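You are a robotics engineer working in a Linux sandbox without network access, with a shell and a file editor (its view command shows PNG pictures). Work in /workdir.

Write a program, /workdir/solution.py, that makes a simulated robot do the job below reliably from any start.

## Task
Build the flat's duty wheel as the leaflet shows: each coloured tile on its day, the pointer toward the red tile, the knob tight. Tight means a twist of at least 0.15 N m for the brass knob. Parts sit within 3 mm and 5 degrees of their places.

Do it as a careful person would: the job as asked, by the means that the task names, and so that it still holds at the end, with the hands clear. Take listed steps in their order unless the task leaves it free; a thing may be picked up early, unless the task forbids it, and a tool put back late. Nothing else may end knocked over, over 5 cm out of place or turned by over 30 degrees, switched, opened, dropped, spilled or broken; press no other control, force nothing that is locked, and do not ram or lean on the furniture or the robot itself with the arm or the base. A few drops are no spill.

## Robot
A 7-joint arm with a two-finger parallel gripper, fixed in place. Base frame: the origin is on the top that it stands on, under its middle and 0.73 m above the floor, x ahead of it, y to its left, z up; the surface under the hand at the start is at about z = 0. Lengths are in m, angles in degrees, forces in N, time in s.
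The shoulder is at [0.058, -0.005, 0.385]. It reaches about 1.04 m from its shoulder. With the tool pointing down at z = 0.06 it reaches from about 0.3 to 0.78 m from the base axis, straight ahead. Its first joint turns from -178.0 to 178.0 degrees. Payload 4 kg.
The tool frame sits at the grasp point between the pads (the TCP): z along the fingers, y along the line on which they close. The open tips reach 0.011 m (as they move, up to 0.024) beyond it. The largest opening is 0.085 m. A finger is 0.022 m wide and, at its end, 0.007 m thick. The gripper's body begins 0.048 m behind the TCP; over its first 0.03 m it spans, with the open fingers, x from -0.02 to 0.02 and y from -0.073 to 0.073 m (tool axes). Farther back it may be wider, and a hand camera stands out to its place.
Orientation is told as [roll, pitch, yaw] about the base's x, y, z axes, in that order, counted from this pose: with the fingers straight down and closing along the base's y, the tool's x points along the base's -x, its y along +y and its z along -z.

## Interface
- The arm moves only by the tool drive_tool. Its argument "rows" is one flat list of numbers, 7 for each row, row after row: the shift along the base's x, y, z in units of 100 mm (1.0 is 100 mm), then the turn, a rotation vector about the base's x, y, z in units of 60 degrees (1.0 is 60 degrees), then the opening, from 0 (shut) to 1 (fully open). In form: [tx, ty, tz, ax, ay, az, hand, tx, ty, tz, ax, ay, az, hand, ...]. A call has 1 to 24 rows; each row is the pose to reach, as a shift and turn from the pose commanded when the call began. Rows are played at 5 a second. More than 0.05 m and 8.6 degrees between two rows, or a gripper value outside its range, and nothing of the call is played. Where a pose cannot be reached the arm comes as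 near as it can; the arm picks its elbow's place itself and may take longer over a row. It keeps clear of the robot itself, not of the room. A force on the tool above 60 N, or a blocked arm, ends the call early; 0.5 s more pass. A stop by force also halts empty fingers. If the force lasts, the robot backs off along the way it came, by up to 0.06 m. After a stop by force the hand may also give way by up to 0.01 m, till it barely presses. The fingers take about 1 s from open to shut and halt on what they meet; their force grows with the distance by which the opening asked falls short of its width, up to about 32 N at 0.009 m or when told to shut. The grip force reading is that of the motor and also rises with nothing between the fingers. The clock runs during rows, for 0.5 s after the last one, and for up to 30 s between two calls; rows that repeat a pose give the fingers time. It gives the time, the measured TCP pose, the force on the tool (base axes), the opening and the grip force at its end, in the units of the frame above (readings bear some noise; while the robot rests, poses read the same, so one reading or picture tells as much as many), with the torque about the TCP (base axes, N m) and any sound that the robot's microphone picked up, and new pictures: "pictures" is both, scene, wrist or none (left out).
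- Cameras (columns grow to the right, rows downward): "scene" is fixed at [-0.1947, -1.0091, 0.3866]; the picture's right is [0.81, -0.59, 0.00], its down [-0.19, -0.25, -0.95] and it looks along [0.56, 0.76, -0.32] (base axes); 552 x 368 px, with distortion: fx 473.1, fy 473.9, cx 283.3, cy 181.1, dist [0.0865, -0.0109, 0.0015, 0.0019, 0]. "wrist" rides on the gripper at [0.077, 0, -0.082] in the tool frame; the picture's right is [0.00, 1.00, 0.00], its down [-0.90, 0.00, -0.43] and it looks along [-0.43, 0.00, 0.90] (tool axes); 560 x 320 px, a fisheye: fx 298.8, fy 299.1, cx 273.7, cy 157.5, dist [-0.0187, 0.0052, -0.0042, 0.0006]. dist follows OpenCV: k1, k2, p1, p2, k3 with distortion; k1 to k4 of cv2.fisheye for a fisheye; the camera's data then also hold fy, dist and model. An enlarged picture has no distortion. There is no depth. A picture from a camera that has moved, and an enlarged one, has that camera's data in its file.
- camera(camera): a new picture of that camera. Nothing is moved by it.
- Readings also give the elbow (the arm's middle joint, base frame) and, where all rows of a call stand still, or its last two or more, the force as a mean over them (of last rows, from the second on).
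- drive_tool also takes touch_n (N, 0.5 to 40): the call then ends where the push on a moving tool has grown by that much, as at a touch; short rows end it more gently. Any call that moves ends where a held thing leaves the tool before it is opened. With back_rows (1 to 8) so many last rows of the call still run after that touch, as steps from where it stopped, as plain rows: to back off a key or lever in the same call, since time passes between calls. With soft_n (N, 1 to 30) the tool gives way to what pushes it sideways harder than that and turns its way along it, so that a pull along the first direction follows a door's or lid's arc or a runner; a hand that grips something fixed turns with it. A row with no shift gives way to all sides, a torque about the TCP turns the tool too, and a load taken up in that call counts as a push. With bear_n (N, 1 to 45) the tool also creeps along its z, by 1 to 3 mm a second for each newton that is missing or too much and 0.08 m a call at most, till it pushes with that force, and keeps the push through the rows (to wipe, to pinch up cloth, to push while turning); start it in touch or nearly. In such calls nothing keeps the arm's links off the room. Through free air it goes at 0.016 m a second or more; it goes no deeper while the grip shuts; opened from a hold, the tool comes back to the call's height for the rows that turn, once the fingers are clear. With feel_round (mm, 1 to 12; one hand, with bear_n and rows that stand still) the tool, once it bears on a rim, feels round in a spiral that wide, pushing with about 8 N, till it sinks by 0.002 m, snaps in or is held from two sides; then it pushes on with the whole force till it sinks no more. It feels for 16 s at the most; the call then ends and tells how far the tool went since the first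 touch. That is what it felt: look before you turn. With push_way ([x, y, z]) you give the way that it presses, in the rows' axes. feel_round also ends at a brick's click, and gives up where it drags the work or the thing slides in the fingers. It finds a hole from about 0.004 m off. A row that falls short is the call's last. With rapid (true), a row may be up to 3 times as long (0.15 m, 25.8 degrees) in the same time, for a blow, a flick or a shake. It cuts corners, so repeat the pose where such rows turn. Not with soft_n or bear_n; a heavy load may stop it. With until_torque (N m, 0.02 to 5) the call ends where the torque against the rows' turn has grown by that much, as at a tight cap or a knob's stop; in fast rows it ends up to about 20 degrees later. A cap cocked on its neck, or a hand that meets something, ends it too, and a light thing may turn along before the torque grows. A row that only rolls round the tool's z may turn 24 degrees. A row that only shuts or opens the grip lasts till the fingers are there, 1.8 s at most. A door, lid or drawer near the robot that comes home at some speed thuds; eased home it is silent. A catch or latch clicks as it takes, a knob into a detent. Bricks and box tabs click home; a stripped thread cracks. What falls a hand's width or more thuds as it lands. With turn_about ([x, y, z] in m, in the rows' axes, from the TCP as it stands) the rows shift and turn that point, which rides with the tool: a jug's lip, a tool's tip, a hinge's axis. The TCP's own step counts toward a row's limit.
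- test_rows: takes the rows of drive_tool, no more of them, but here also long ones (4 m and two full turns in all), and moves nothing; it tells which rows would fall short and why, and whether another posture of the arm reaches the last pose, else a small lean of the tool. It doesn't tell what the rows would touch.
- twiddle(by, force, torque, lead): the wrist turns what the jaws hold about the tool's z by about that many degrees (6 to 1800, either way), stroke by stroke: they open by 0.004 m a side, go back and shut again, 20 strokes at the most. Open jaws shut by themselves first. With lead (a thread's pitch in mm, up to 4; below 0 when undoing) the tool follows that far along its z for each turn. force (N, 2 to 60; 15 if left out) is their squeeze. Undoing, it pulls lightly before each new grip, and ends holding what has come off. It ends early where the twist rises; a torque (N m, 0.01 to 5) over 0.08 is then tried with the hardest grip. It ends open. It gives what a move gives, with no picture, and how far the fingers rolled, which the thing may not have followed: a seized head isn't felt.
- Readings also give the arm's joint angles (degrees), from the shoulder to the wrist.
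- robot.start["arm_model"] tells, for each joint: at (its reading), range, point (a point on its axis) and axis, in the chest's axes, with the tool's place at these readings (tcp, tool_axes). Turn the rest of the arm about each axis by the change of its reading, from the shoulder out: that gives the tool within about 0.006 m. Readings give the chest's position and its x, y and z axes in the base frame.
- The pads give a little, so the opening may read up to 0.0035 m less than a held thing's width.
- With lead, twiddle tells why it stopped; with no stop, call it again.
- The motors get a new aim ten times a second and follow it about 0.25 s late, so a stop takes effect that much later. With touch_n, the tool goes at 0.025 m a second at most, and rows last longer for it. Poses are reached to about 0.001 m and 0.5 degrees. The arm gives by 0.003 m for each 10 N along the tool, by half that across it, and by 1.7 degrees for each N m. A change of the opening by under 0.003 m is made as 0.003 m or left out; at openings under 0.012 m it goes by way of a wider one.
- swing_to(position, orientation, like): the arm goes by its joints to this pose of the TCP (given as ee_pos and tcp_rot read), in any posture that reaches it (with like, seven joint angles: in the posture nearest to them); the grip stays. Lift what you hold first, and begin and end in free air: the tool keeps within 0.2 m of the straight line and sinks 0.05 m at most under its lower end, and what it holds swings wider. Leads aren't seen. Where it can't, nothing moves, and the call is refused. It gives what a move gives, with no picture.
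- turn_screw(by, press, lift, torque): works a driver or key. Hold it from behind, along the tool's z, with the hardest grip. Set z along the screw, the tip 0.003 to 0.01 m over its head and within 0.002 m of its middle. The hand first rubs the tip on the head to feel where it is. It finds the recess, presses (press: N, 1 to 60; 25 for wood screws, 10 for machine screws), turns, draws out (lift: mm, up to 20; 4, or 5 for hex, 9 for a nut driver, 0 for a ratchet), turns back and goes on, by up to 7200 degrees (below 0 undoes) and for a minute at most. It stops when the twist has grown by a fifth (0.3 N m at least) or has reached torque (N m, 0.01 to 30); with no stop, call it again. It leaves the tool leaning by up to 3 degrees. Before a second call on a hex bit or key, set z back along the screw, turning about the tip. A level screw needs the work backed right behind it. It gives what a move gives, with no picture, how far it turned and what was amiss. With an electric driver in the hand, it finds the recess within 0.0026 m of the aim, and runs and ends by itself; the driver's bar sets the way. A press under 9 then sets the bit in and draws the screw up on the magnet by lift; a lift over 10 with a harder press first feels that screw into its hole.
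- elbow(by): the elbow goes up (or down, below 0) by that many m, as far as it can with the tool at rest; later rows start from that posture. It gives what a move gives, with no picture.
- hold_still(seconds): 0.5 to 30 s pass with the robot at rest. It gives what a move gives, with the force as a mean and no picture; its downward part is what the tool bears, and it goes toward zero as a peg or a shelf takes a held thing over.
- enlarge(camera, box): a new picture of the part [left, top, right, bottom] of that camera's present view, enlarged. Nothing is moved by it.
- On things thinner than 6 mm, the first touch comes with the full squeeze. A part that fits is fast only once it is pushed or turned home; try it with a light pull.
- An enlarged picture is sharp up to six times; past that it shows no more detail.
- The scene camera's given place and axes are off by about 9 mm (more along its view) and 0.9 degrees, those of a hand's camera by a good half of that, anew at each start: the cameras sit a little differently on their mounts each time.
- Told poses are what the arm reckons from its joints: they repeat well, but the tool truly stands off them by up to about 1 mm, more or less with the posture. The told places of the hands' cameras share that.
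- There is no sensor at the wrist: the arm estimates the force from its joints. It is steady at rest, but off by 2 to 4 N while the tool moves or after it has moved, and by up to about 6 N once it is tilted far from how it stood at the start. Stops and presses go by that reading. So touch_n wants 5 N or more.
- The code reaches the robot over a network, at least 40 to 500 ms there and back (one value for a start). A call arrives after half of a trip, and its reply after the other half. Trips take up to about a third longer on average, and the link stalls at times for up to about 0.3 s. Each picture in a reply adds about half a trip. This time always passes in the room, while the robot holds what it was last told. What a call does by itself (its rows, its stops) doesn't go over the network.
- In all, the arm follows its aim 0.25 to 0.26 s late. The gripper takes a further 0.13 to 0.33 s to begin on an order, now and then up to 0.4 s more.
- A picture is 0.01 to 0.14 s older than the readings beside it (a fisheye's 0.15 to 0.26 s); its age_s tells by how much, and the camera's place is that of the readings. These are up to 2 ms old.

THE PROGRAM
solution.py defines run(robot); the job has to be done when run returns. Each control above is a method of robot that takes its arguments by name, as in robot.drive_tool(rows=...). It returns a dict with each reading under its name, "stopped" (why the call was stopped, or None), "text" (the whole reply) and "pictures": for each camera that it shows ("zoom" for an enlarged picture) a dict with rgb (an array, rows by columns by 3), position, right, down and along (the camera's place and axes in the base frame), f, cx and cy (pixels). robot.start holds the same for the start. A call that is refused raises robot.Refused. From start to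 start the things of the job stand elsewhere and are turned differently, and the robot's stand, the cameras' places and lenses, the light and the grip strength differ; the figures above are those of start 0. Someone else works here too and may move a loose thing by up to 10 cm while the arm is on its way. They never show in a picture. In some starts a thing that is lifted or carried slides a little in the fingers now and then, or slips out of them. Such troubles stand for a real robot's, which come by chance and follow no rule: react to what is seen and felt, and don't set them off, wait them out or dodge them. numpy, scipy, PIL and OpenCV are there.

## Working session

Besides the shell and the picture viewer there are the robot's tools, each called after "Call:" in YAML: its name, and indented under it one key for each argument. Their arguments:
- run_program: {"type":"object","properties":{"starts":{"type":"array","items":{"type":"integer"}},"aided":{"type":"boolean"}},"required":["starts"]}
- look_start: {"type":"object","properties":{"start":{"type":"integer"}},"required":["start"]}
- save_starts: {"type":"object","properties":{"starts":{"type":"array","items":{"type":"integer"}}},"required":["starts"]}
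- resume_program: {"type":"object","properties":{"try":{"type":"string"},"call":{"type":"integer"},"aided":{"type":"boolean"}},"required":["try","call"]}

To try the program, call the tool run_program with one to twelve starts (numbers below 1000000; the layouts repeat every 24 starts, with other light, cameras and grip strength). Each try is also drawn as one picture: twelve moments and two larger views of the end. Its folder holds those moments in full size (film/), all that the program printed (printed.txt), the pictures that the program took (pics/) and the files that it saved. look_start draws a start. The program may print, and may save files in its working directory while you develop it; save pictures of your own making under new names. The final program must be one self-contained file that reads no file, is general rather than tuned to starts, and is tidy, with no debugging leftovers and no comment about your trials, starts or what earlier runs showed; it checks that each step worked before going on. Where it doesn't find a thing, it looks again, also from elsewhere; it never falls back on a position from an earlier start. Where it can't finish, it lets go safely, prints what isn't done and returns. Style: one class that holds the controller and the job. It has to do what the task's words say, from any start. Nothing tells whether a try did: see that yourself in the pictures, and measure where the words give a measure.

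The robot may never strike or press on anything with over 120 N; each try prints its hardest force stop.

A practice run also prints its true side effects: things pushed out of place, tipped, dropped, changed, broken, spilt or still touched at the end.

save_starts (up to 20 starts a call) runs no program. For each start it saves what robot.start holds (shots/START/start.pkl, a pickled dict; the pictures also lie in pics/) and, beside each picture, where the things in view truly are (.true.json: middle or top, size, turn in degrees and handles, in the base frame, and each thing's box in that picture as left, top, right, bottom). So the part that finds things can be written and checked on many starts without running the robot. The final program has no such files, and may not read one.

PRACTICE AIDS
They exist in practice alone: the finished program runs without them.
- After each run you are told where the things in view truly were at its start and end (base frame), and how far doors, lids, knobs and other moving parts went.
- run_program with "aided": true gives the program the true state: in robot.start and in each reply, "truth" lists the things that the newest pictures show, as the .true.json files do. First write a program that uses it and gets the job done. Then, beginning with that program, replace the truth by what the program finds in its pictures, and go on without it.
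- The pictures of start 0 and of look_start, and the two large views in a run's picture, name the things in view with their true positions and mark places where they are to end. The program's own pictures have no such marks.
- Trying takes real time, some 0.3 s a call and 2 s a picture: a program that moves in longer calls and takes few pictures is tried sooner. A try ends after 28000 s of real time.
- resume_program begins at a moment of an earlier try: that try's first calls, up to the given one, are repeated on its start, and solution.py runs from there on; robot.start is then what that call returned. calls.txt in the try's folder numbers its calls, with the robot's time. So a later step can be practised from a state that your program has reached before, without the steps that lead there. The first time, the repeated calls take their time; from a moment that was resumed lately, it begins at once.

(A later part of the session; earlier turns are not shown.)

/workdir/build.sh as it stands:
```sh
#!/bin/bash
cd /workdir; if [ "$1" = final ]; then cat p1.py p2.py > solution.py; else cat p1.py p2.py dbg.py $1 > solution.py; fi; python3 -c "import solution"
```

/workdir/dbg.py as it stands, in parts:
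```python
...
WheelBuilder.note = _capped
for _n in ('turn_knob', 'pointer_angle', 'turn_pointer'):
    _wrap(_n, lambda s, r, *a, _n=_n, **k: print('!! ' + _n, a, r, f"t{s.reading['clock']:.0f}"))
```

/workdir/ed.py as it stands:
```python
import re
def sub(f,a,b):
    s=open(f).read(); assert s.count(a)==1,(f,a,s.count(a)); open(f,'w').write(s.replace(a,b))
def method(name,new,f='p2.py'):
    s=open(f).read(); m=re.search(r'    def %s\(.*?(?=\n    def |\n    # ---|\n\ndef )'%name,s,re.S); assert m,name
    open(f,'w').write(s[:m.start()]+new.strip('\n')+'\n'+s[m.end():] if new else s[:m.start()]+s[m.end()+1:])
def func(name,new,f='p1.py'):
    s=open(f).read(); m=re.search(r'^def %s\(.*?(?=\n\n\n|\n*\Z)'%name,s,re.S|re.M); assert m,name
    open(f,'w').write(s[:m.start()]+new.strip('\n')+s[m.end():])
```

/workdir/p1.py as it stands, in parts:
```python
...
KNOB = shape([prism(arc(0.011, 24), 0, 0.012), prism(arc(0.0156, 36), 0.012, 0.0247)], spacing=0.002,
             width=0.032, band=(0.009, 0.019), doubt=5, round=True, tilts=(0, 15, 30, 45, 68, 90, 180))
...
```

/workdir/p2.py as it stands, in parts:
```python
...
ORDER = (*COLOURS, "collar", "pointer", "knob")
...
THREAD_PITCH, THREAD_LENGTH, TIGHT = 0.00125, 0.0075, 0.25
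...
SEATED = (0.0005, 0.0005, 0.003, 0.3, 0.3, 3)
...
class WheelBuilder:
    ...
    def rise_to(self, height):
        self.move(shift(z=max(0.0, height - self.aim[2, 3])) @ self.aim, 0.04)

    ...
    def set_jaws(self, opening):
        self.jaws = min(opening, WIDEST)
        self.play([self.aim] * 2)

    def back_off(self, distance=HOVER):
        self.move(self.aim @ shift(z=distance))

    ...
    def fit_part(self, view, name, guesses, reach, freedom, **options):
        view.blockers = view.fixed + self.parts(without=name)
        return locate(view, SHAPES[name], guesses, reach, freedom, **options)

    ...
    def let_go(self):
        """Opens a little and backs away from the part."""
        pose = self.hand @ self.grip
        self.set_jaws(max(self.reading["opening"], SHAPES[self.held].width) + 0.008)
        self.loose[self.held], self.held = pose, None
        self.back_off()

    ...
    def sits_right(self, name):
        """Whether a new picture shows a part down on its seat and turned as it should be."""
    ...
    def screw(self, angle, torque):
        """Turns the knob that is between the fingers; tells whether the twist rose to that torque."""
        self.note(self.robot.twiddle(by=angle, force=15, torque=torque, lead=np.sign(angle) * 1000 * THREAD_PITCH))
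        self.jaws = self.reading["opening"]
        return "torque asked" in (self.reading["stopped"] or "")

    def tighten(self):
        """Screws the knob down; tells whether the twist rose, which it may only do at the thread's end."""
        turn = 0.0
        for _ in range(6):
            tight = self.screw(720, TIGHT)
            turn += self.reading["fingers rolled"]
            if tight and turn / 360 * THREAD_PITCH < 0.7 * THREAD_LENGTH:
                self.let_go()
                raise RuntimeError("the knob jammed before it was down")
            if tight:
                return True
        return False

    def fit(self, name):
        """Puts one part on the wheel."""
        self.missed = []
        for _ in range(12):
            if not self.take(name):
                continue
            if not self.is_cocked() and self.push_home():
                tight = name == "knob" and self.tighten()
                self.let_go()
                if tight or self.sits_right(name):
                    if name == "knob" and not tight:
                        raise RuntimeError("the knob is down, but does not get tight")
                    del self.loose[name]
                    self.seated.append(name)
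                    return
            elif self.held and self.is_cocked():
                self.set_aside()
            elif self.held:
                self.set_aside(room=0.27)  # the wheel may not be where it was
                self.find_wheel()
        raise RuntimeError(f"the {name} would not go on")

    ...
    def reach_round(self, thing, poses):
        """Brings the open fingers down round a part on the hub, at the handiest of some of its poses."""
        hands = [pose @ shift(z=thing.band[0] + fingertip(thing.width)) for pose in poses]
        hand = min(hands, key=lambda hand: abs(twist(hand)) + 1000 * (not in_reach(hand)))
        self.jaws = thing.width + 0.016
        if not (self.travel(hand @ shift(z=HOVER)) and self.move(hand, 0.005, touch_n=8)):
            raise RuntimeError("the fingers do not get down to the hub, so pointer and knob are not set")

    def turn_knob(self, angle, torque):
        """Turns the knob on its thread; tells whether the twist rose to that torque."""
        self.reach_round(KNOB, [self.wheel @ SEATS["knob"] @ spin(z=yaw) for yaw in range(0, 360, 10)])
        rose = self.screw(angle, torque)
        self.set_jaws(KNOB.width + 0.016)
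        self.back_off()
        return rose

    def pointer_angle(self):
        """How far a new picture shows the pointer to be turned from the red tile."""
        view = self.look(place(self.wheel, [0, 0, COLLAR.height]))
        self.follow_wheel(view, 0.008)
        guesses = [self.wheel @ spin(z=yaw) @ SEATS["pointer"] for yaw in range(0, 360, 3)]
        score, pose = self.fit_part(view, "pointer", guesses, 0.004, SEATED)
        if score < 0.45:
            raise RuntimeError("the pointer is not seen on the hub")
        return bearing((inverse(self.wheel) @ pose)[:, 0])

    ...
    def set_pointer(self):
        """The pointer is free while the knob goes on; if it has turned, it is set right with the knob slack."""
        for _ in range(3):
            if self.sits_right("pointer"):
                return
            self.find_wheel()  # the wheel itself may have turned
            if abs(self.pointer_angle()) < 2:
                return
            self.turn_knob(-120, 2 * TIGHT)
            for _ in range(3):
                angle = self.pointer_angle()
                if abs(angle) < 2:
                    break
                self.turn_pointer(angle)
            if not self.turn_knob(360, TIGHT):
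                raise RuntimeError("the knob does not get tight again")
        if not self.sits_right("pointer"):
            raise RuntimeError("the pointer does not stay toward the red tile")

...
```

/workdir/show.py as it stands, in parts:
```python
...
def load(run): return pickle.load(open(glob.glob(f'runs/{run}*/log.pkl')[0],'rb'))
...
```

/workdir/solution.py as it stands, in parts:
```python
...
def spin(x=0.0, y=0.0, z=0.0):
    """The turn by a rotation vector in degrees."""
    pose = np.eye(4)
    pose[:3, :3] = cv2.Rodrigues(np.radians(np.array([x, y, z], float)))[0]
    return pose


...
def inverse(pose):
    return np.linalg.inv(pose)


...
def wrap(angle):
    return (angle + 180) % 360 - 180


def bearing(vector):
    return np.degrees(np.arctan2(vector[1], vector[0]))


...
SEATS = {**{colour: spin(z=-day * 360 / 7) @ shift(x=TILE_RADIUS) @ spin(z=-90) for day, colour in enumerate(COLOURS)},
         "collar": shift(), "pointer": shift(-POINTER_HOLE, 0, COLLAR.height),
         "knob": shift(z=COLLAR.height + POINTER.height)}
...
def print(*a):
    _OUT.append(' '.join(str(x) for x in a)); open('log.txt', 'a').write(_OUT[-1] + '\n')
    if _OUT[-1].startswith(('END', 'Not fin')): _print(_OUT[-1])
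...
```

```bash
cd /workdir && python3 - <<'E'
from ed import *
sub('p2.py','''        guesses = [self.wheel @ spin(z=yaw) @ SEATS["pointer"] for yaw in range(0, 360, 3)]
        score, pose = self.fit_part(view, "pointer", guesses, 0.004, SEATED)
''','''        fits = [self.fit_part(view, "pointer", [self.wheel @ spin(z=yaw) @ SEATS["pointer"]], 0.004, SEATED)
                for yaw in range(0, 360, 4)]
        score, pose = max(fits, key=lambda fit: fit[0])
''')
E
./build.sh final; python3 - <<'E'
import pickle,time
from solution import *
for run,ids in (('030_start85',(0,3)),('029_start85',(0,3,4,5,6)),('023_start69',(-1,)),('023_start81',(-1,))):
  L=pickle.load(open(f'runs/{run}/log.pkl','rb'))
  for i in ids:
    e=L[i]; v=SimpleNamespace(rgb=e['rgb'].astype(np.float32),**{k:x for k,x in e['view'].items() if k!='tensor'})
    b=WheelBuilder.__new__(WheelBuilder); b.wheel=e['wheel']; b.seated=list(ORDER); b.loose={}; b.held=None; b.look=lambda *a: v
    sc=[]; fp=b.fit_part
    def f(*a,**k):
        r=fp(*a,**k); sc.append((round(r[0],2),round(bearing((inverse(b.wheel)@r[1])[:,0])))); return r
    b.fit_part=f
    t=time.time(); a=b.pointer_angle(); print(run,i,round(a,1),max(sc),max(s for s in sc if abs(wrap(s[1]-a))>8),round(time.time()-t,1))
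E
./build.sh res85b.py
```

```text
030_start85 0 -50.9 (np.float64(0.67), -51) (np.float64(0.31), 131) 1.8
030_start85 3 -50.2 (np.float64(0.79), -50) (np.float64(0.37), 129) 1.8
029_start85 0 6.6 (np.float64(0.72), 7) (np.float64(0.35), -174) 1.8
029_start85 3 6.3 (np.float64(0.72), 6) (np.float64(0.36), -177) 1.7
029_start85 4 6.9 (np.float64(0.84), 7) (np.float64(0.34), -173) 1.8
029_start85 5 -0.3 (np.float64(0.73), 0) (np.float64(0.44), 178) 1.6
029_start85 6 -0.8 (np.float64(0.7), -1) (np.float64(0.33), -179) 1.8
023_start69 -1 0.2 (np.float64(0.75), 0) (np.float64(0.38), -179) 1.9
023_start81 -1 0.1 (np.float64(0.66), 0) (np.float64(0.33), 179) 2.0
```

Call:
resume_program:
  try: "023_start85"
  call: 204
  aided: true

```text
start 85: the program ran to its end; ended at 699 s after 49 calls; force stops 0; side effects: none; picture: runs/031_start85/film.png
truly, at the start (base frame, m): red duty tile middle [0.418, -0.523, 0.016], turned 141.0 degrees; blue duty tile middle [0.285, 0.005, 0.016], turned -102.0 degrees; white duty tile middle [0.452, -0.622, 0.016], turned -25.0 degrees; green duty tile middle [0.431, -0.138, 0.016], turned 17.0 degrees; orange duty tile middle [0.472, 0.041, 0.013], turned 147.0 degrees; purple duty tile middle [0.285, -0.525, 0.016], turned -99.0 degrees; yellow duty tile middle [0.289, -0.148, 0.016], turned 100.0 degrees; wooden collar middle [0.185, -0.125, 0.017], turned -90.0 degrees; black pointer middle [0.195, -0.642, 0.023], turned -180.0 degrees; brass knob middle [0.185, -0.015, 0.021], turned -90.0 degrees; duty wheel base middle [0.309, -0.325, 0.037], turned -90.0 degrees; grey craft mat middle [0.295, -0.325, 0.009], turned -90.0 degrees
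truly, at the end (base frame, m): red duty tile middle [0.365, -0.325, 0.034], turned -90.0 degrees; blue duty tile middle [0.339, -0.379, 0.034], turned -142.0 degrees; white duty tile middle [0.28, -0.392, 0.034], turned 167.0 degrees; green duty tile middle [0.232, -0.355, 0.034], turned 116.0 degrees; orange duty tile middle [0.233, -0.294, 0.034], turned 64.0 degrees; purple duty tile middle [0.28, -0.257, 0.034], turned 13.0 degrees; yellow duty tile middle [0.339, -0.27, 0.034], turned -39.0 degrees; wooden collar middle [0.296, -0.324, 0.035], turned -101.0 degrees; black pointer middle [0.313, -0.325, 0.049], turned -90.0 degrees; brass knob middle [0.295, -0.325, 0.067], turned -127.0 degrees; duty wheel base middle [0.309, -0.325, 0.037], turned -90.0 degrees; grey craft mat middle [0.295, -0.325, 0.009], turned -90.0 degrees; duty wheel leaflet middle [0.634, -0.342, 0.133], turned -85.0 degrees
END t 698.4
```

```bash
cd /workdir && d=$(ls -d runs/* | tail -1); echo $d; grep -E "^(!!|TRUTH|sits|END)" $d/log.txt | cut -c1-200; grep STOP $d/log.txt | cut -c1-200
```

```text
runs/031_start85
TRUTH [('pointer', [0.313, -0.323, 0.049], -83.0), ('ss knob', [0.295, -0.325, 0.067], -37.0), ('el base', [0.309, -0.325, 0.037], -90.0)]
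!! turn_knob (-120, 0.5) False t579
!! turn_pointer (57,) None t595
TRUTH [('pointer', [0.306, -0.338, 0.049], -140.0), ('ss knob', [0.295, -0.325, 0.067], -137.0), ('el base', [0.309, -0.325, 0.037], -90.0)]
!! turn_knob (360, 0.25) True t620
!! sits_right ['pointer'] False t620
!! pointer_angle () -50.62470420832063 t625
TRUTH [('pointer', [0.306, -0.338, 0.049], -140.0), ('ss knob', [0.295, -0.325, 0.067], -17.0), ('el base', [0.309, -0.325, 0.037], -90.0)]
!! turn_knob (-120, 0.5) False t648
!! pointer_angle () -49.64442846763175 t648
!! turn_pointer (np.float64(-49.64442846763175),) None t668
!! pointer_angle () 0.24230532416861683 t668
TRUTH [('pointer', [0.313, -0.325, 0.049], -90.0), ('ss knob', [0.295, -0.325, 0.067], -127.0), ('el base', [0.309, -0.325, 0.037], -90.0)]
!! turn_knob (360, 0.25) True t697
sits_right ['pointer'] True t697
END t 698.4
```

```bash
cd /workdir; grep -B2 -A1 twiddle runs/031_start85/log.txt | cut -c1-400 | tail -12; ls runs | grep -E "^01[56]"; cat runs/016*/printed.txt | cut -c1-300 | tail -40
```

```text
  twiddle {'by': 360, 'force': 15, 'torque': 0.25, 'lead': np.float64(1.25)} the twist at the wrist rose to the torque asked for {'fingers rolled': 93.0, 'strokes': 3, 'ee_pos': [0.2959, -0.3242, 0.0878], 'tcp_rot': [0.1, -0.1, 89.1], 'opening': 0.0472, 'clock': 616.8, 'contact_force': [0.6, 0.9, 1.4]}
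TRUTH [('pointer', [0.306, -0.338, 0.049], -140.0), ('ss knob', [0.295, -0.325, 0.067], -137.0), ('el base', [0.309, -0.325, 0.037], -90.0)]
--
    t630 play n3  [296.6 -322.4 162.2 y-50.4 t0.1] err 0.7 0.1 F[3.3, 0.0, 1.7] o0.0484 j7 16.0 
    t633 play n16 {'touch_n': 8} [296.4 -322.7 87.1 y-50.5 t0.1] err 0.5 0.1 F[2.0, -0.2, 3.3] o0.0484 j7 18.8 
  twiddle {'by': -120, 'force': 15, 'torque': 0.5, 'lead': np.float64(-1.25)} None {'fingers rolled': -120.0, 'strokes': 2, 'ee_pos': [0.2956, -0.3244, 0.0873], 'tcp_rot': [-0.3, -0.2, -110.6], 'opening': 0.048, 'clock': 644.9, 'contact_force': [1.3, -0.3, 0.6]}
TRUTH [('pointer', [0.306, -0.338, 0.049], -140.0), ('ss knob', [0.295, -0.325, 0.067], -17.0), ('el base', [0.309, -0.325, 0.037], -90.0)]
--
    t672 play n8  [296.3 -323.9 162.8 y-50.6 t0.3] err 0.5 0.3 F[0.7, -1.9, 2.6] o0.0484 j7 9.5 
    t676 play n17 {'touch_n': 8} [297.1 -323.1 87.5 y-50.5 t0.3] err 0.7 0.3 F[1.2, 0.7, 2.3] o0.0484 j7 10.9 
  twiddle {'by': 360, 'force': 15, 'torque': 0.25, 'lead': np.float64(1.25)} the twist at the wrist rose to the torque asked for {'fingers rolled': 116.0, 'strokes': 3, 'ee_pos': [0.2957, -0.3238, 0.0878], 'tcp_rot': [-0.2, -0.2, 69.6], 'opening': 0.0484, 'clock': 693.6, 'contact_force': [2.0, 2.4, 1.6]}
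TRUTH [('pointer', [0.313, -0.325, 0.049], -90.0), ('ss knob', [0.295, -0.325, 0.067], -127.0), ('el base', [0.309, -0.325, 0.037], -90.0)]
015_start20
016_start20
(-154.0, 0.069, -90.0, -90.0, {})
400 0.06  400.0 3 (167.0, 0.068, -90.0, -90.0, {}) []
144 0.06  144.0 3 (23.0, 0.067, -90.0, -90.0, {}) []
144 0.06  144.0 2 (-121.0, 0.067, -90.0, -90.0, {}) []
144 0.06 the twist at the wrist rose to the torque asked for 31.0 2 (-154.0, 0.067, -90.0, -90.0, {}) []
144 0.1 the twist at the wrist rose to the torque asked for 2.0 2 (-154.0, 0.067, -90.0, -90.0, {}) []
144 0.15 the twist at the wrist rose to the torque asked for 2.0 2 (-160.0, 0.067, -90.0, -90.0, {}) []
144 0.2 the twist at the wrist rose to the torque asked for 1.0 2 (-163.0, 0.067, -90.0, -90.0, {}) []
144 0.25 the twist at the wrist rose to the torque asked for 1.0 2 (-164.0, 0.067, -90.0, -90.0, {}) []
144 0.3 the twist at the wrist rose to the torque asked for 2.0 2 (-165.0, 0.067, -90.0, -90.0, {}) []
144 0.4 the twist at the wrist rose to the torque asked for 1.0 2 (-170.0, 0.067, -90.0, -90.0, {}) []
```

```bash
cd /workdir && for s in 69 48 73 77 81 85; do echo "== $s"; n=$(grep -n "fit \['pointer'\]" runs/023_start$s/log.txt | cut -d: -f1); tail -n +$n runs/023_start$s/log.txt | grep -B2 -E "^(take|set_aside|push_home)" | grep -E "play|^take|^set|^push" | sed -E 's/.*play n[0-9]+ [^[]*(\[[^]]*\]).*o(0\.[0-9]+).*/\1 \2/' | tr '\n' ' '; echo; grep twiddle runs/023_start$s/log.txt | sed -E "s/.*rolled': ([-0-9.]+), 'strokes': ([0-9]+).*tcp_rot': \[[^,]*,[^,]*, ([-0-9.]+).*clock': ([0-9.]+).*/\1:\2:yaw\3:t\4/" | tr '\n' ' '; echo; done
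```

```text
== 69
[192.4 37.8 44.1 y15.2 t24.0] 0.0307 [192.4 37.9 60.4 y15.2 t24.0] 0.0307 take ['knob'] True t358 [369.0 92.8 44.0 y105.0 t23.9] 0.0403 [360.6 122.1 113.0 y105.0 t23.9] 0.0403 set_aside [] None t367 [370.6 86.7 40.7 y90.2 t0.0] 0.0318 [370.9 86.6 58.2 y90.3 t0.0] 0.0318 take ['knob'] True t376 [295.5 -275.8 93.7 y-56.2 t0.0] 0.0314 push_home [] True t388 
720.0:5:yaw-56.4:t439.2 720.0:5:yaw-56.8:t501.3 720.0:5:yaw-56.5:t563.4 2.0:2:yaw-62.7:t576.2 
== 48
[193.3 -15.7 43.8 y0.2 t24.0] 0.0319 [193.6 -15.6 59.9 y0.2 t24.0] 0.0319 take ['knob'] True t312 [374.9 -78.4 43.7 y74.7 t23.9] 0.0399 [382.9 -49.1 112.7 y74.7 t23.8] 0.0399 set_aside [] None t320 [373.7 -86.2 40.7 y59.8 t0.2] 0.0309 [374.2 -85.9 58.0 y59.8 t0.2] 0.0309 take ['knob'] True t329 [295.6 -325.5 93.9 y-50.0 t0.2] 0.0309 push_home [] True t336 
720.0:5:yaw-50.3:t387.2 720.0:5:yaw-50.4:t449.0 720.0:5:yaw-50.8:t511.6 1.0:2:yaw-62.5:t524.2 
== 73
[193.1 -15.1 46.0 y0.0 t24.2] 0.0321 [192.8 -15.7 60.4 y0.0 t24.2] 0.0321 take ['knob'] True t288 [370.8 -78.6 45.6 y74.5 t24.2] 0.0399 [379.3 -48.5 114.2 y74.6 t24.2] 0.0399 set_aside [] None t297 [368.0 -87.3 42.2 y60.2 t0.3] 0.0309 [368.1 -87.2 58.6 y60.1 t0.3] 0.0309 take ['knob'] True t306 [294.3 -323.9 95.4 y-49.3 t0.1] 0.0309 push_home [] True t313 
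720.0:5:yaw-49.3:t364.8 720.0:5:yaw-49.5:t425.7 720.0:5:yaw-50.1:t488.6 2.0:2:yaw-56.7:t501.5 
== 77
[192.1 -15.3 44.1 y-0.3 t24.0] 0.032 [191.9 -15.5 59.9 y-0.3 t24.0] 0.032 take ['knob'] True t320 [373.0 -79.2 43.9 y74.7 t24.3] 0.04 [381.8 -49.3 112.6 y74.7 t24.3] 0.04 set_aside [] None t328 [370.8 -87.0 41.1 y60.2 t0.1] 0.0308 [370.7 -87.0 57.9 y60.2 t0.1] 0.0308 take ['knob'] True t338 [294.5 -324.1 94.7 y-50.7 t0.2] 0.0308 push_home [] True t348 
720.0:5:yaw-50.9:t399.3 720.0:5:yaw-51.4:t462.1 720.0:5:yaw-50.8:t525.3 11.0:2:yaw-62.7:t538.5 
== 81
[152.3 119.8 46.0 y0.1 t27.8] 0.0308 [152.2 119.8 60.2 y0.1 t27.8] 0.0308 take ['knob'] True t277 [273.8 249.8 45.7 y138.0 t28.1] 0.0403 [247.5 273.3 112.5 y138.0 t28.1] 0.0403 set_aside [] None t287 [281.9 242.2 41.5 y120.0 t0.2] 0.0319 [281.8 242.2 58.3 y120.0 t0.2] 0.0319 take ['knob'] True t296 [437.8 -21.1 94.9 y-5.9 t0.2] 0.0319 push_home [] True t304 
720.0:5:yaw-6.2:t354.9 720.0:5:yaw-6.7:t417.0 720.0:5:yaw-6.4:t478.5 11.0:2:yaw-27.2:t491.7 
== 85
[192.8 -14.6 43.7 y0.1 t23.9] 0.032 [192.9 -14.7 60.9 y0.1 t23.9] 0.032 take ['knob'] True t330 [374.7 -77.2 43.7 y75.2 t24.2] 0.04 [382.6 -47.5 112.3 y75.2 t24.2] 0.04 set_aside [] None t339 [373.6 -83.8 41.7 y59.9 t0.2] 0.0308 [373.3 -83.7 58.1 y59.9 t0.2] 0.0308 take ['knob'] True t349 [296.6 -325.1 94.7 y-50.7 t0.0] 0.0308 push_home [] True t358 
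720.0:5:yaw-51.2:t409.8 720.0:5:yaw-52.0:t473.0 720.0:5:yaw-51.9:t535.1 2.0:2:yaw-65.8:t548.3 
```

```bash
cd /workdir && cat > solution.py <<'E'
def run(robot):
    def truth():
        T = {t['name'][-4:]: t['yaw'] for t in robot.camera(camera="scene")['truth']}
        return T
    first = True
    for i, T in enumerate((.25,.35,.25,.35,.25,.35,.25,.35,.42,.42)):
        out = []
        for k, by in enumerate((360, 30, 30)):
            r = robot.twiddle(by=by, force=15, torque=T, lead=1.25); t = truth()
            if first: print(r['text']); first = False
            out.append(f"{-126 - t['knob']:.0f}(r{r['fingers rolled']:.0f} s{r['strokes']} y{r['tcp_rot'][2]:.0f}{'' if 'torque asked' in (r['stopped'] or '') else ' ' + str(r['stopped'])})")
        b, p = t.get('base'), t.get('nter')
        r = robot.twiddle(by=-(50 + 7 * i), force=15, torque=.5, lead=-1.25); t = truth()
        print(T, *out, 'base', b, 'ptr', p, '| undo', t['knob'], t.get('base'), r['stopped'], r['clock'])
E
```

```text
(no output)
```

Call:
resume_program:
  try: "023_start85"
  call: 201
  aided: true

```text
start 85: the program ran to its end; ended at 1051 s after 80 calls; force stops 0; side effects: none; picture: runs/032_start85/film.png
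truly, at the start (base frame, m): red duty tile middle [0.418, -0.523, 0.016], turned 141.0 degrees; blue duty tile middle [0.285, 0.005, 0.016], turned -102.0 degrees; white duty tile middle [0.452, -0.622, 0.016], turned -25.0 degrees; green duty tile middle [0.431, -0.138, 0.016], turned 17.0 degrees; orange duty tile middle [0.472, 0.041, 0.013], turned 147.0 degrees; purple duty tile middle [0.285, -0.525, 0.016], turned -99.0 degrees; yellow duty tile middle [0.289, -0.148, 0.016], turned 100.0 degrees; wooden collar middle [0.185, -0.125, 0.017], turned -90.0 degrees; black pointer middle [0.195, -0.642, 0.023], turned -180.0 degrees; brass knob middle [0.185, -0.015, 0.021], turned -90.0 degrees; duty wheel base middle [0.309, -0.325, 0.037], turned -90.0 degrees; grey craft mat middle [0.295, -0.325, 0.009], turned -90.0 degrees
truly, at the end (base frame, m): red duty tile middle [0.365, -0.325, 0.034], turned -91.0 degrees; blue duty tile middle [0.338, -0.379, 0.034], turned -142.0 degrees; white duty tile middle [0.279, -0.392, 0.034], turned 166.0 degrees; green duty tile middle [0.232, -0.354, 0.034], turned 115.0 degrees; orange duty tile middle [0.233, -0.293, 0.034], turned 63.0 degrees; purple duty tile middle [0.28, -0.256, 0.034], turned 12.0 degrees; yellow duty tile middle [0.339, -0.27, 0.034], turned -39.0 degrees; wooden collar middle [0.295, -0.324, 0.035], turned -101.0 degrees; black pointer middle [0.313, -0.322, 0.049], turned -84.0 degrees; brass knob middle [0.295, -0.324, 0.067], turned -139.0 degrees; duty wheel base middle [0.309, -0.324, 0.037], turned -91.0 degrees; grey craft mat middle [0.295, -0.325, 0.009], turned -90.0 degrees; duty wheel leaflet middle [0.634, -0.342, 0.133], turned -85.0 degrees
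clock: 548.3
ee_pos: [0.2959, -0.324, 0.0851]
tcp_rot: [0.1, 0.4, -65.8]
contact_force: [1.2, -1.2, 0.3]
mean force: [1.18, -1.13, 0.43]
torque: [0.16, 0.06, 0.1]
opening: 0.046
grasp_force: 0.2
joint angles: [-20.9, 54.3, 50.6, 116.7, -65.0, 44.0, -132.3]
elbow: [0.3792, -0.1299, 0.626]
chest position: [-0.0, 0.0001, 0.3848]
chest axes: [[1.0, 0.0, 0.0], [0.0, 1.0, 0.0], [0.0, 0.0, 1.0]]
fingers rolled: 2.0
strokes: 2
stopped: the twist at the wrist rose to the torque asked for
0.25 14(r2 s2 y-66) 14(r1 s2 y-68) 14(r0 s2 y-68) base -90.0 ptr -84.0 | undo -94.0 -90.0 None 581.4
0.35 14(r41 s2 y-5) 15(r1 s2 y-7) 15(r0 s2 y-8) base -91.0 ptr -84.0 | undo -87.0 -91.0 None 630.7
0.25 12(r42 s2 y58) 13(r1 s2 y56) 15(r0 s2 y54) base -91.0 ptr -84.0 | undo -78.0 -91.0 None 681.5
0.35 10(r41 s2 y119) 12(r1 s2 y118) 15(r30 s1 y88 None) base -91.0 ptr -84.0 | undo -67.0 -91.0 None 733.9
0.25 12(r61 s3 y88) 13(r1 s2 y87) 15(r1 s2 y83) base -91.0 ptr -84.0 | undo -65.0 -91.0 None 783.7
0.35 13(r71 s3 y87) 14(r1 s2 y86) 14(r1 s2 y85) base -91.0 ptr -84.0 | undo -55.0 -91.0 None 841.9
0.25 13(r72 s3 y86) 15(r1 s2 y83) 15(r1 s2 y82) base -91.0 ptr -84.0 | undo -52.0 -91.0 None 892.4
0.35 14(r71 s3 y85) 14(r2 s2 y84) 15(r1 s2 y84) base -91.0 ptr -84.0 | undo -43.0 -91.0 None 950.8
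0.42 15(r96 s3 y144) 15(r30 s2 y113 None) 16(r30 s1 y83 None) base -91.0 ptr -84.0 | undo -38.0 -91.0 None 1000.9
0.42 14(r96 s3 y144) 15(r30 s1 y115 None) 15(r1 s2 y113) base -91.0 ptr -84.0 | undo -139.0 -91.0 the twist at the wrist rose to the torque asked for 1051.0
```

```bash
cd /workdir; grep -n twiddle runs/031_start85/calls.txt | tail -4; tail -6 runs/031_start85/calls.txt; cat > solution.py <<'E'
def run(robot):
    def truth():
        return {t['name'][-4:]: t['yaw'] for t in robot.camera(camera="scene")['truth']}
    print(robot.start['text'][-330:], truth()['knob'])
    for k in range(3):
        r = robot.twiddle(by=30, force=15, torque=.25, lead=1.25); t = truth()
        print(f"{-126 - t['knob']:.0f} r{r['fingers rolled']:.0f} s{r['strokes']} y{r['tcp_rot'][2]:.1f} {r['stopped']}", t.get('base'))
E
```

```text
210:210 575.6 s twiddle
222:222 616.8 s twiddle
234:234 644.9 s twiddle
248:248 693.6 s twiddle
248 693.6 s twiddle
249 693.8 s camera
250 695.0 s drive_tool
251 696.7 s drive_tool
252 696.9 s enlarge
253 698.4 s drive_tool
```

Call:
resume_program:
  try: "031_start85"
  call: 248
  aided: true

```text
start 85: the program ran to its end; ended at 733 s after 7 calls; force stops 0; side effects: none; picture: runs/033_start85/film.png
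truly, at the start (base frame, m): red duty tile middle [0.418, -0.523, 0.016], turned 141.0 degrees; blue duty tile middle [0.285, 0.005, 0.016], turned -102.0 degrees; white duty tile middle [0.452, -0.622, 0.016], turned -25.0 degrees; green duty tile middle [0.431, -0.138, 0.016], turned 17.0 degrees; orange duty tile middle [0.472, 0.041, 0.013], turned 147.0 degrees; purple duty tile middle [0.285, -0.525, 0.016], turned -99.0 degrees; yellow duty tile middle [0.289, -0.148, 0.016], turned 100.0 degrees; wooden collar middle [0.185, -0.125, 0.017], turned -90.0 degrees; black pointer middle [0.195, -0.642, 0.023], turned -180.0 degrees; brass knob middle [0.185, -0.015, 0.021], turned -90.0 degrees; duty wheel base middle [0.309, -0.325, 0.037], turned -90.0 degrees; grey craft mat middle [0.295, -0.325, 0.009], turned -90.0 degrees
truly, at the end (base frame, m): red duty tile middle [0.365, -0.325, 0.034], turned -90.0 degrees; blue duty tile middle [0.338, -0.379, 0.034], turned -142.0 degrees; white duty tile middle [0.28, -0.392, 0.034], turned 167.0 degrees; green duty tile middle [0.232, -0.355, 0.034], turned 116.0 degrees; orange duty tile middle [0.233, -0.294, 0.034], turned 64.0 degrees; purple duty tile middle [0.28, -0.256, 0.034], turned 13.0 degrees; yellow duty tile middle [0.339, -0.27, 0.034], turned -39.0 degrees; wooden collar middle [0.296, -0.324, 0.035], turned -101.0 degrees; black pointer middle [0.313, -0.325, 0.049], turned -90.0 degrees; brass knob middle [0.295, -0.325, 0.067], turned -140.0 degrees; duty wheel base middle [0.309, -0.325, 0.037], turned -90.0 degrees; grey craft mat middle [0.295, -0.325, 0.009], turned -90.0 degrees; duty wheel leaflet middle [0.634, -0.342, 0.133], turned -85.0 degrees
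5, -0.03]
opening: 0.0484
grasp_force: 0.2
joint angles: [-41.8, 44.1, 17.8, 116.4, -31.9, 24.2, -26.0]
elbow: [0.2759, -0.2, 0.6859]
chest position: [-0.0, 0.0001, 0.3848]
chest axes: [[1.0, 0.0, 0.0], [0.0, 1.0, 0.0], [0.0, 0.0, 1.0]]
fingers rolled: 116.0
strokes: 3
stopped: the twist at the wrist rose to the torque asked for -127.0
10 r1 s2 y60.2 the twist at the wrist rose to the torque asked for -90.0
12 r0 s2 y58.4 the twist at the wrist rose to the torque asked for -90.0
14 r1 s2 y55.5 the twist at the wrist rose to the torque asked for -90.0
```

```bash
cd /workdir && python3 - <<'E'
from ed import *
method('tighten','''
    def tighten(self):
        """Screws the knob down till it is tight; gives how far it went, or None if the twist never rose."""
        turn = 0.0
        for _ in range(6):
            rose = self.screw(720, TIGHT)
            turn += self.reading["fingers rolled"]
            # The twist is only estimated and may be read too early, so it is put on three times more.
            if rose and sum(self.screw(30, TIGHT) for _ in range(3)) > 1:
                return turn / 360 * THREAD_PITCH
        return None

    def fasten(self, name):
        """Lets go of a part that is on its seat, of the knob once it is tight; tells whether it sits right."""
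        depth = self.tighten() if name == "knob" else None
        self.let_go()
        if depth is not None and depth < 0.7 * THREAD_LENGTH:
            raise RuntimeError("the knob jammed before it was down")
        if depth is None and not self.sits_right(name):
            return False
        if depth is None and name == "knob":
            raise RuntimeError("the knob is down, but does not get tight")
        return True
''')
sub('p2.py','''                tight = name == "knob" and self.tighten()
                self.let_go()
                if tight or self.sits_right(name):
                    if name == "knob" and not tight:
                        raise RuntimeError("the knob is down, but does not get tight")
                    del self.loose[name]
''','''                if self.fasten(name):
                    del self.loose[name]
''')
method('turn_knob','''
    def set_knob(self, tight):
        """Tightens the knob that is on its thread, or slackens it by a third of a turn."""
        self.reach_round(KNOB, [self.wheel @ SEATS["knob"] @ spin(z=yaw) for yaw in range(0, 360, 10)])
        done = self.tighten() is not None if tight else any(not self.screw(-120, 2 * TIGHT) for _ in range(3))
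        self.set_jaws(KNOB.width + 0.016)
        self.back_off()
        if not done:
            raise RuntimeError("the knob does not get tight again" if tight else "the pointer is off, and stays clamped")
''')
sub('p2.py','self.turn_knob(-120, 2 * TIGHT)','self.set_knob(tight=False)')
sub('p2.py','''            if not self.turn_knob(360, TIGHT):
                raise RuntimeError("the knob does not get tight again")
''','''            self.set_knob(tight=True)
''')
sub('dbg.py',"'turn_knob'","'set_knob'")
E
awk 'length>120{print FILENAME":"FNR": "length}' p1.py p2.py
cp res85.py res85c.py; cat >> res85c.py <<'E'
def job(b, truth):
    b.set_knob(True); b.set_pointer(); b.rise_to(.22)
E
./build.sh res85c.py
```

```text
p2.py:701: 121
```

Call:
resume_program:
  try: "023_start85"
  call: 204
  aided: true

```text
start 85: the program ran to its end; ended at 757 s after 51 calls; force stops 0; side effects: none; picture: runs/034_start85/film.png
truly, at the start (base frame, m): red duty tile middle [0.418, -0.523, 0.016], turned 141.0 degrees; blue duty tile middle [0.285, 0.005, 0.016], turned -102.0 degrees; white duty tile middle [0.452, -0.622, 0.016], turned -25.0 degrees; green duty tile middle [0.431, -0.138, 0.016], turned 17.0 degrees; orange duty tile middle [0.472, 0.041, 0.013], turned 147.0 degrees; purple duty tile middle [0.285, -0.525, 0.016], turned -99.0 degrees; yellow duty tile middle [0.289, -0.148, 0.016], turned 100.0 degrees; wooden collar middle [0.185, -0.125, 0.017], turned -90.0 degrees; black pointer middle [0.195, -0.642, 0.023], turned -180.0 degrees; brass knob middle [0.185, -0.015, 0.021], turned -90.0 degrees; duty wheel base middle [0.309, -0.325, 0.037], turned -90.0 degrees; grey craft mat middle [0.295, -0.325, 0.009],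 turned -90.0 degrees
truly, at the end (base frame, m): red duty tile middle [0.365, -0.324, 0.034], turned -90.0 degrees; blue duty tile middle [0.338, -0.379, 0.034], turned -142.0 degrees; white duty tile middle [0.28, -0.392, 0.034], turned 167.0 degrees; green duty tile middle [0.232, -0.354, 0.034], turned 116.0 degrees; orange duty tile middle [0.232, -0.294, 0.034], turned 64.0 degrees; purple duty tile middle [0.28, -0.256, 0.034], turned 13.0 degrees; yellow duty tile middle [0.338, -0.269, 0.034], turned -39.0 degrees; wooden collar middle [0.295, -0.324, 0.035], turned -101.0 degrees; black pointer middle [0.312, -0.323, 0.049], turned -90.0 degrees; brass knob middle [0.295, -0.324, 0.067], turned -139.0 degrees; duty wheel base middle [0.309, -0.324, 0.037], turned -90.0 degrees; grey craft mat middle [0.295, -0.325, 0.009], turned -90.0 degrees; duty wheel leaflet middle [0.634, -0.342, 0.133], turned -85.0 degrees
END t 756.5
```

```bash
cd /workdir && d=$(ls -d runs/* | tail -1); echo $d; grep -E "^(!!|TRUTH|sits|END|  twid)" $d/log.txt | sed -E "s/'force.*\)\} //; s/'ee_pos.*//; s/, \[[^]]*\]//g" | cut -c1-170; grep STOP $d/log.txt | cut -c1-200
```

```text
runs/034_start85
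  twiddle {'by': 720, the twist at the wrist rose to the torque asked for {'fingers rolled': 2.0, 'strokes': 2, 
TRUTH [('pointer', -83.0), ('ss knob', -140.0), ('el base', -90.0)]
  twiddle {'by': 30, the twist at the wrist rose to the torque asked for {'fingers rolled': 12.0, 'strokes': 2, 
TRUTH [('pointer', -83.0), ('ss knob', -140.0), ('el base', -90.0)]
  twiddle {'by': 30, the twist at the wrist rose to the torque asked for {'fingers rolled': 0.0, 'strokes': 2, 
TRUTH [('pointer', -84.0), ('ss knob', -141.0), ('el base', -91.0)]
  twiddle {'by': 30, the twist at the wrist rose to the torque asked for {'fingers rolled': 1.0, 'strokes': 2, 
TRUTH [('pointer', -84.0), ('ss knob', -141.0), ('el base', -91.0)]
!! set_knob (True,) None t619
!! sits_right ['pointer'] False t619
!! pointer_angle () 6.110983017467397 t624
  twiddle {'by': -120, the twist at the wrist rose to the torque asked for {'fingers rolled': -16.0, 'strokes': 2, 
TRUTH [('pointer', -83.0), ('ss knob', -139.0), ('el base', -90.0)]
  twiddle {'by': -120, None {'fingers rolled': -120.0, 'strokes': 3, 
TRUTH [('pointer', -83.0), ('ss knob', -20.0), ('el base', -90.0)]
!! set_knob () None t670
!! pointer_angle () 7.000213620901564 t670
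!! turn_pointer (np.float64(7.000213620901564),) None t686
!! pointer_angle () 0.36462276304220814 t686
  twiddle {'by': 720, the twist at the wrist rose to the torque asked for {'fingers rolled': 115.0, 'strokes': 3, 
TRUTH [('pointer', -90.0), ('ss knob', -130.0), ('el base', -90.0)]
  twiddle {'by': 30, the twist at the wrist rose to the torque asked for {'fingers rolled': 1.0, 'strokes': 2, 
TRUTH [('pointer', -90.0), ('ss knob', -134.0), ('el base', -90.0)]
  twiddle {'by': 30, the twist at the wrist rose to the torque asked for {'fingers rolled': 1.0, 'strokes': 2, 
TRUTH [('pointer', -90.0), ('ss knob', -137.0), ('el base', -90.0)]
  twiddle {'by': 30, the twist at the wrist rose to the torque asked for {'fingers rolled': 0.0, 'strokes': 2, 
TRUTH [('pointer', -90.0), ('ss knob', -139.0), ('el base', -90.0)]
!! set_knob () None t755
sits_right ['pointer'] True t755
END t 756.5
```

```bash
cd /workdir && python3 - <<'E'
from ed import *
sub('p2.py','"the pointer is off, and stays clamped"','"the pointer is clamped askew"')
E
awk 'length>120{print FILENAME":"FNR": "length}' p1.py p2.py; cp p1.py p1_v5.py; cp p2.py p2_v5.py; ./build.sh final; python3 -m pyflakes solution.py 2>/dev/null; md5sum solution.py; sed -n '/def screw/,$p' solution.py
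```

```text
085050390630e80c2c48a15d65954799  solution.py
    def screw(self, angle, torque):
        """Turns the knob that is between the fingers; tells whether the twist rose to that torque."""
        self.note(self.robot.twiddle(by=angle, force=15, torque=torque, lead=np.sign(angle) * 1000 * THREAD_PITCH))
        self.jaws = self.reading["opening"]
        return "torque asked" in (self.reading["stopped"] or "")

    def tighten(self):
        """Screws the knob down till it is tight; gives how far it went, or None if the twist never rose."""
        turn = 0.0
        for _ in range(6):
            rose = self.screw(720, TIGHT)
            turn += self.reading["fingers rolled"]
            # The twist is only estimated and may be read too early, so it is put on three times more.
            if rose and sum(self.screw(30, TIGHT) for _ in range(3)) > 1:
                return turn / 360 * THREAD_PITCH
        return None

    def fasten(self, name):
        """Lets go of a part that is on its seat, of the knob once it is tight; tells whether it sits right."""
        depth = self.tighten() if name == "knob" else None
        self.let_go()
        if depth is not None and depth < 0.7 * THREAD_LENGTH:
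            raise RuntimeError("the knob jammed before it was down")
        if depth is None and not self.sits_right(name):
            return False
        if depth is None and name == "knob":
            raise RuntimeError("the knob is down, but does not get tight")
        return True

    def fit(self, name):
        """Puts one part on the wheel."""
        self.missed = []
        for _ in range(12):
            if not self.take(name):
                continue
            if not self.is_cocked() and self.push_home():
                if self.fasten(name):
                    del self.loose[name]
                    self.seated.append(name)
                    return
            elif self.held and self.is_cocked():
                self.set_aside()
            elif self.held:
                self.set_aside(room=0.27)  # the wheel may not be where it was
                self.find_wheel()
        raise RuntimeError(f"the {name} would not go on")

    # ------------------------------------------------------------ setting the pointer

    def reach_round(self, thing, poses):
        """Brings the open fingers down round a part on the hub, at the handiest of some of its poses."""
        hands = [pose @ shift(z=thing.band[0] + fingertip(thing.width)) for pose in poses]
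        hand = min(hands, key=lambda hand: abs(twist(hand)) + 1000 * (not in_reach(hand)))
        self.jaws = thing.width + 0.016
        if not (self.travel(hand @ shift(z=HOVER)) and self.move(hand, 0.005, touch_n=8)):
            raise RuntimeError("the fingers do not get down to the hub, so pointer and knob are not set")

    def set_knob(self, tight):
        """Tightens the knob that is on its thread, or slackens it by a third of a turn."""
        self.reach_round(KNOB, [self.wheel @ SEATS["knob"] @ spin(z=yaw) for yaw in range(0, 360, 10)])
        done = self.tighten() is not None if tight else any(not self.screw(-120, 2 * TIGHT) for _ in range(3))
        self.set_jaws(KNOB.width + 0.016)
        self.back_off()
        if not done:
            raise RuntimeError("the knob does not get tight again" if tight else "the pointer is clamped askew")

    def pointer_angle(self):
        """How far a new picture shows the pointer to be turned from the red tile."""
        view = self.look(place(self.wheel, [0, 0, COLLAR.height]))
        self.follow_wheel(view, 0.008)
        fits = [self.fit_part(view, "pointer", [self.wheel @ spin(z=yaw) @ SEATS["pointer"]], 0.004, SEATED)
                for yaw in range(0, 360, 4)]
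        score, pose = max(fits, key=lambda fit: fit[0])
        if score < 0.45:
            raise RuntimeError("the pointer is not seen on the hub")
        return bearing((inverse(self.wheel) @ pose)[:, 0])

    def turn_pointer(self, angle):
        """Grips the pointer in front of the knob and turns it about the stud, from an angle back to the red tile."""
        front = self.wheel @ spin(z=angle) @ shift(0.026, 0, COLLAR.height)
        self.reach_round(POINTER, [front, front @ spin(z=180)])
        self.set_jaws(POINTER.width - 0.004)
        turns = np.linspace(0, -angle, int(abs(angle) / 3) + 2)
        self.play([self.wheel @ spin(z=turn) @ inverse(self.wheel) @ self.aim for turn in [*turns, -angle]], touch_n=12)
        self.set_jaws(POINTER.width + 0.016)
        self.back_off()

    def set_pointer(self):
        """The pointer is free while the knob goes on; if it has turned, it is set right with the knob slack."""
        for _ in range(3):
            if self.sits_right("pointer"):
                return
            self.find_wheel()  # the wheel itself may have turned
            if abs(self.pointer_angle()) < 2:
                return
            self.set_knob(tight=False)
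            for _ in range(3):
                angle = self.pointer_angle()
                if abs(angle) < 2:
                    break
                self.turn_pointer(angle)
            self.set_knob(tight=True)
        if not self.sits_right("pointer"):
            raise RuntimeError("the pointer does not stay toward the red tile")

    # ------------------------------------------------------------ the whole job

    def build(self):
        self.rise_to(0.36)
        for swing in (0, 20, -20, 10):
            self.find_wheel()
            if self.calibrate(swing):
                break
        else:
            raise RuntimeError("the views of the wheel do not agree")
        self.find_surroundings()
        for spot in self.spots()[:5]:
            if len(self.loose) < len(ORDER):
                self.survey(spot)
        self.sticks = self.loose.get("pointer")
        for name in ORDER:
            self.fit(name)
        self.set_pointer()

    def run(self):
        try:
            self.build()
        except (RuntimeError, self.robot.Refused) as trouble:
            left = [name for name in ORDER if name not in self.seated]
            print(f"Not finished: {trouble}. Parts still to be fitted: {', '.join(left) or 'none'}.")
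            if self.held:
                self.set_aside()
        self.rise_to(0.22)


def run(robot):
    WheelBuilder(robot).run()
```

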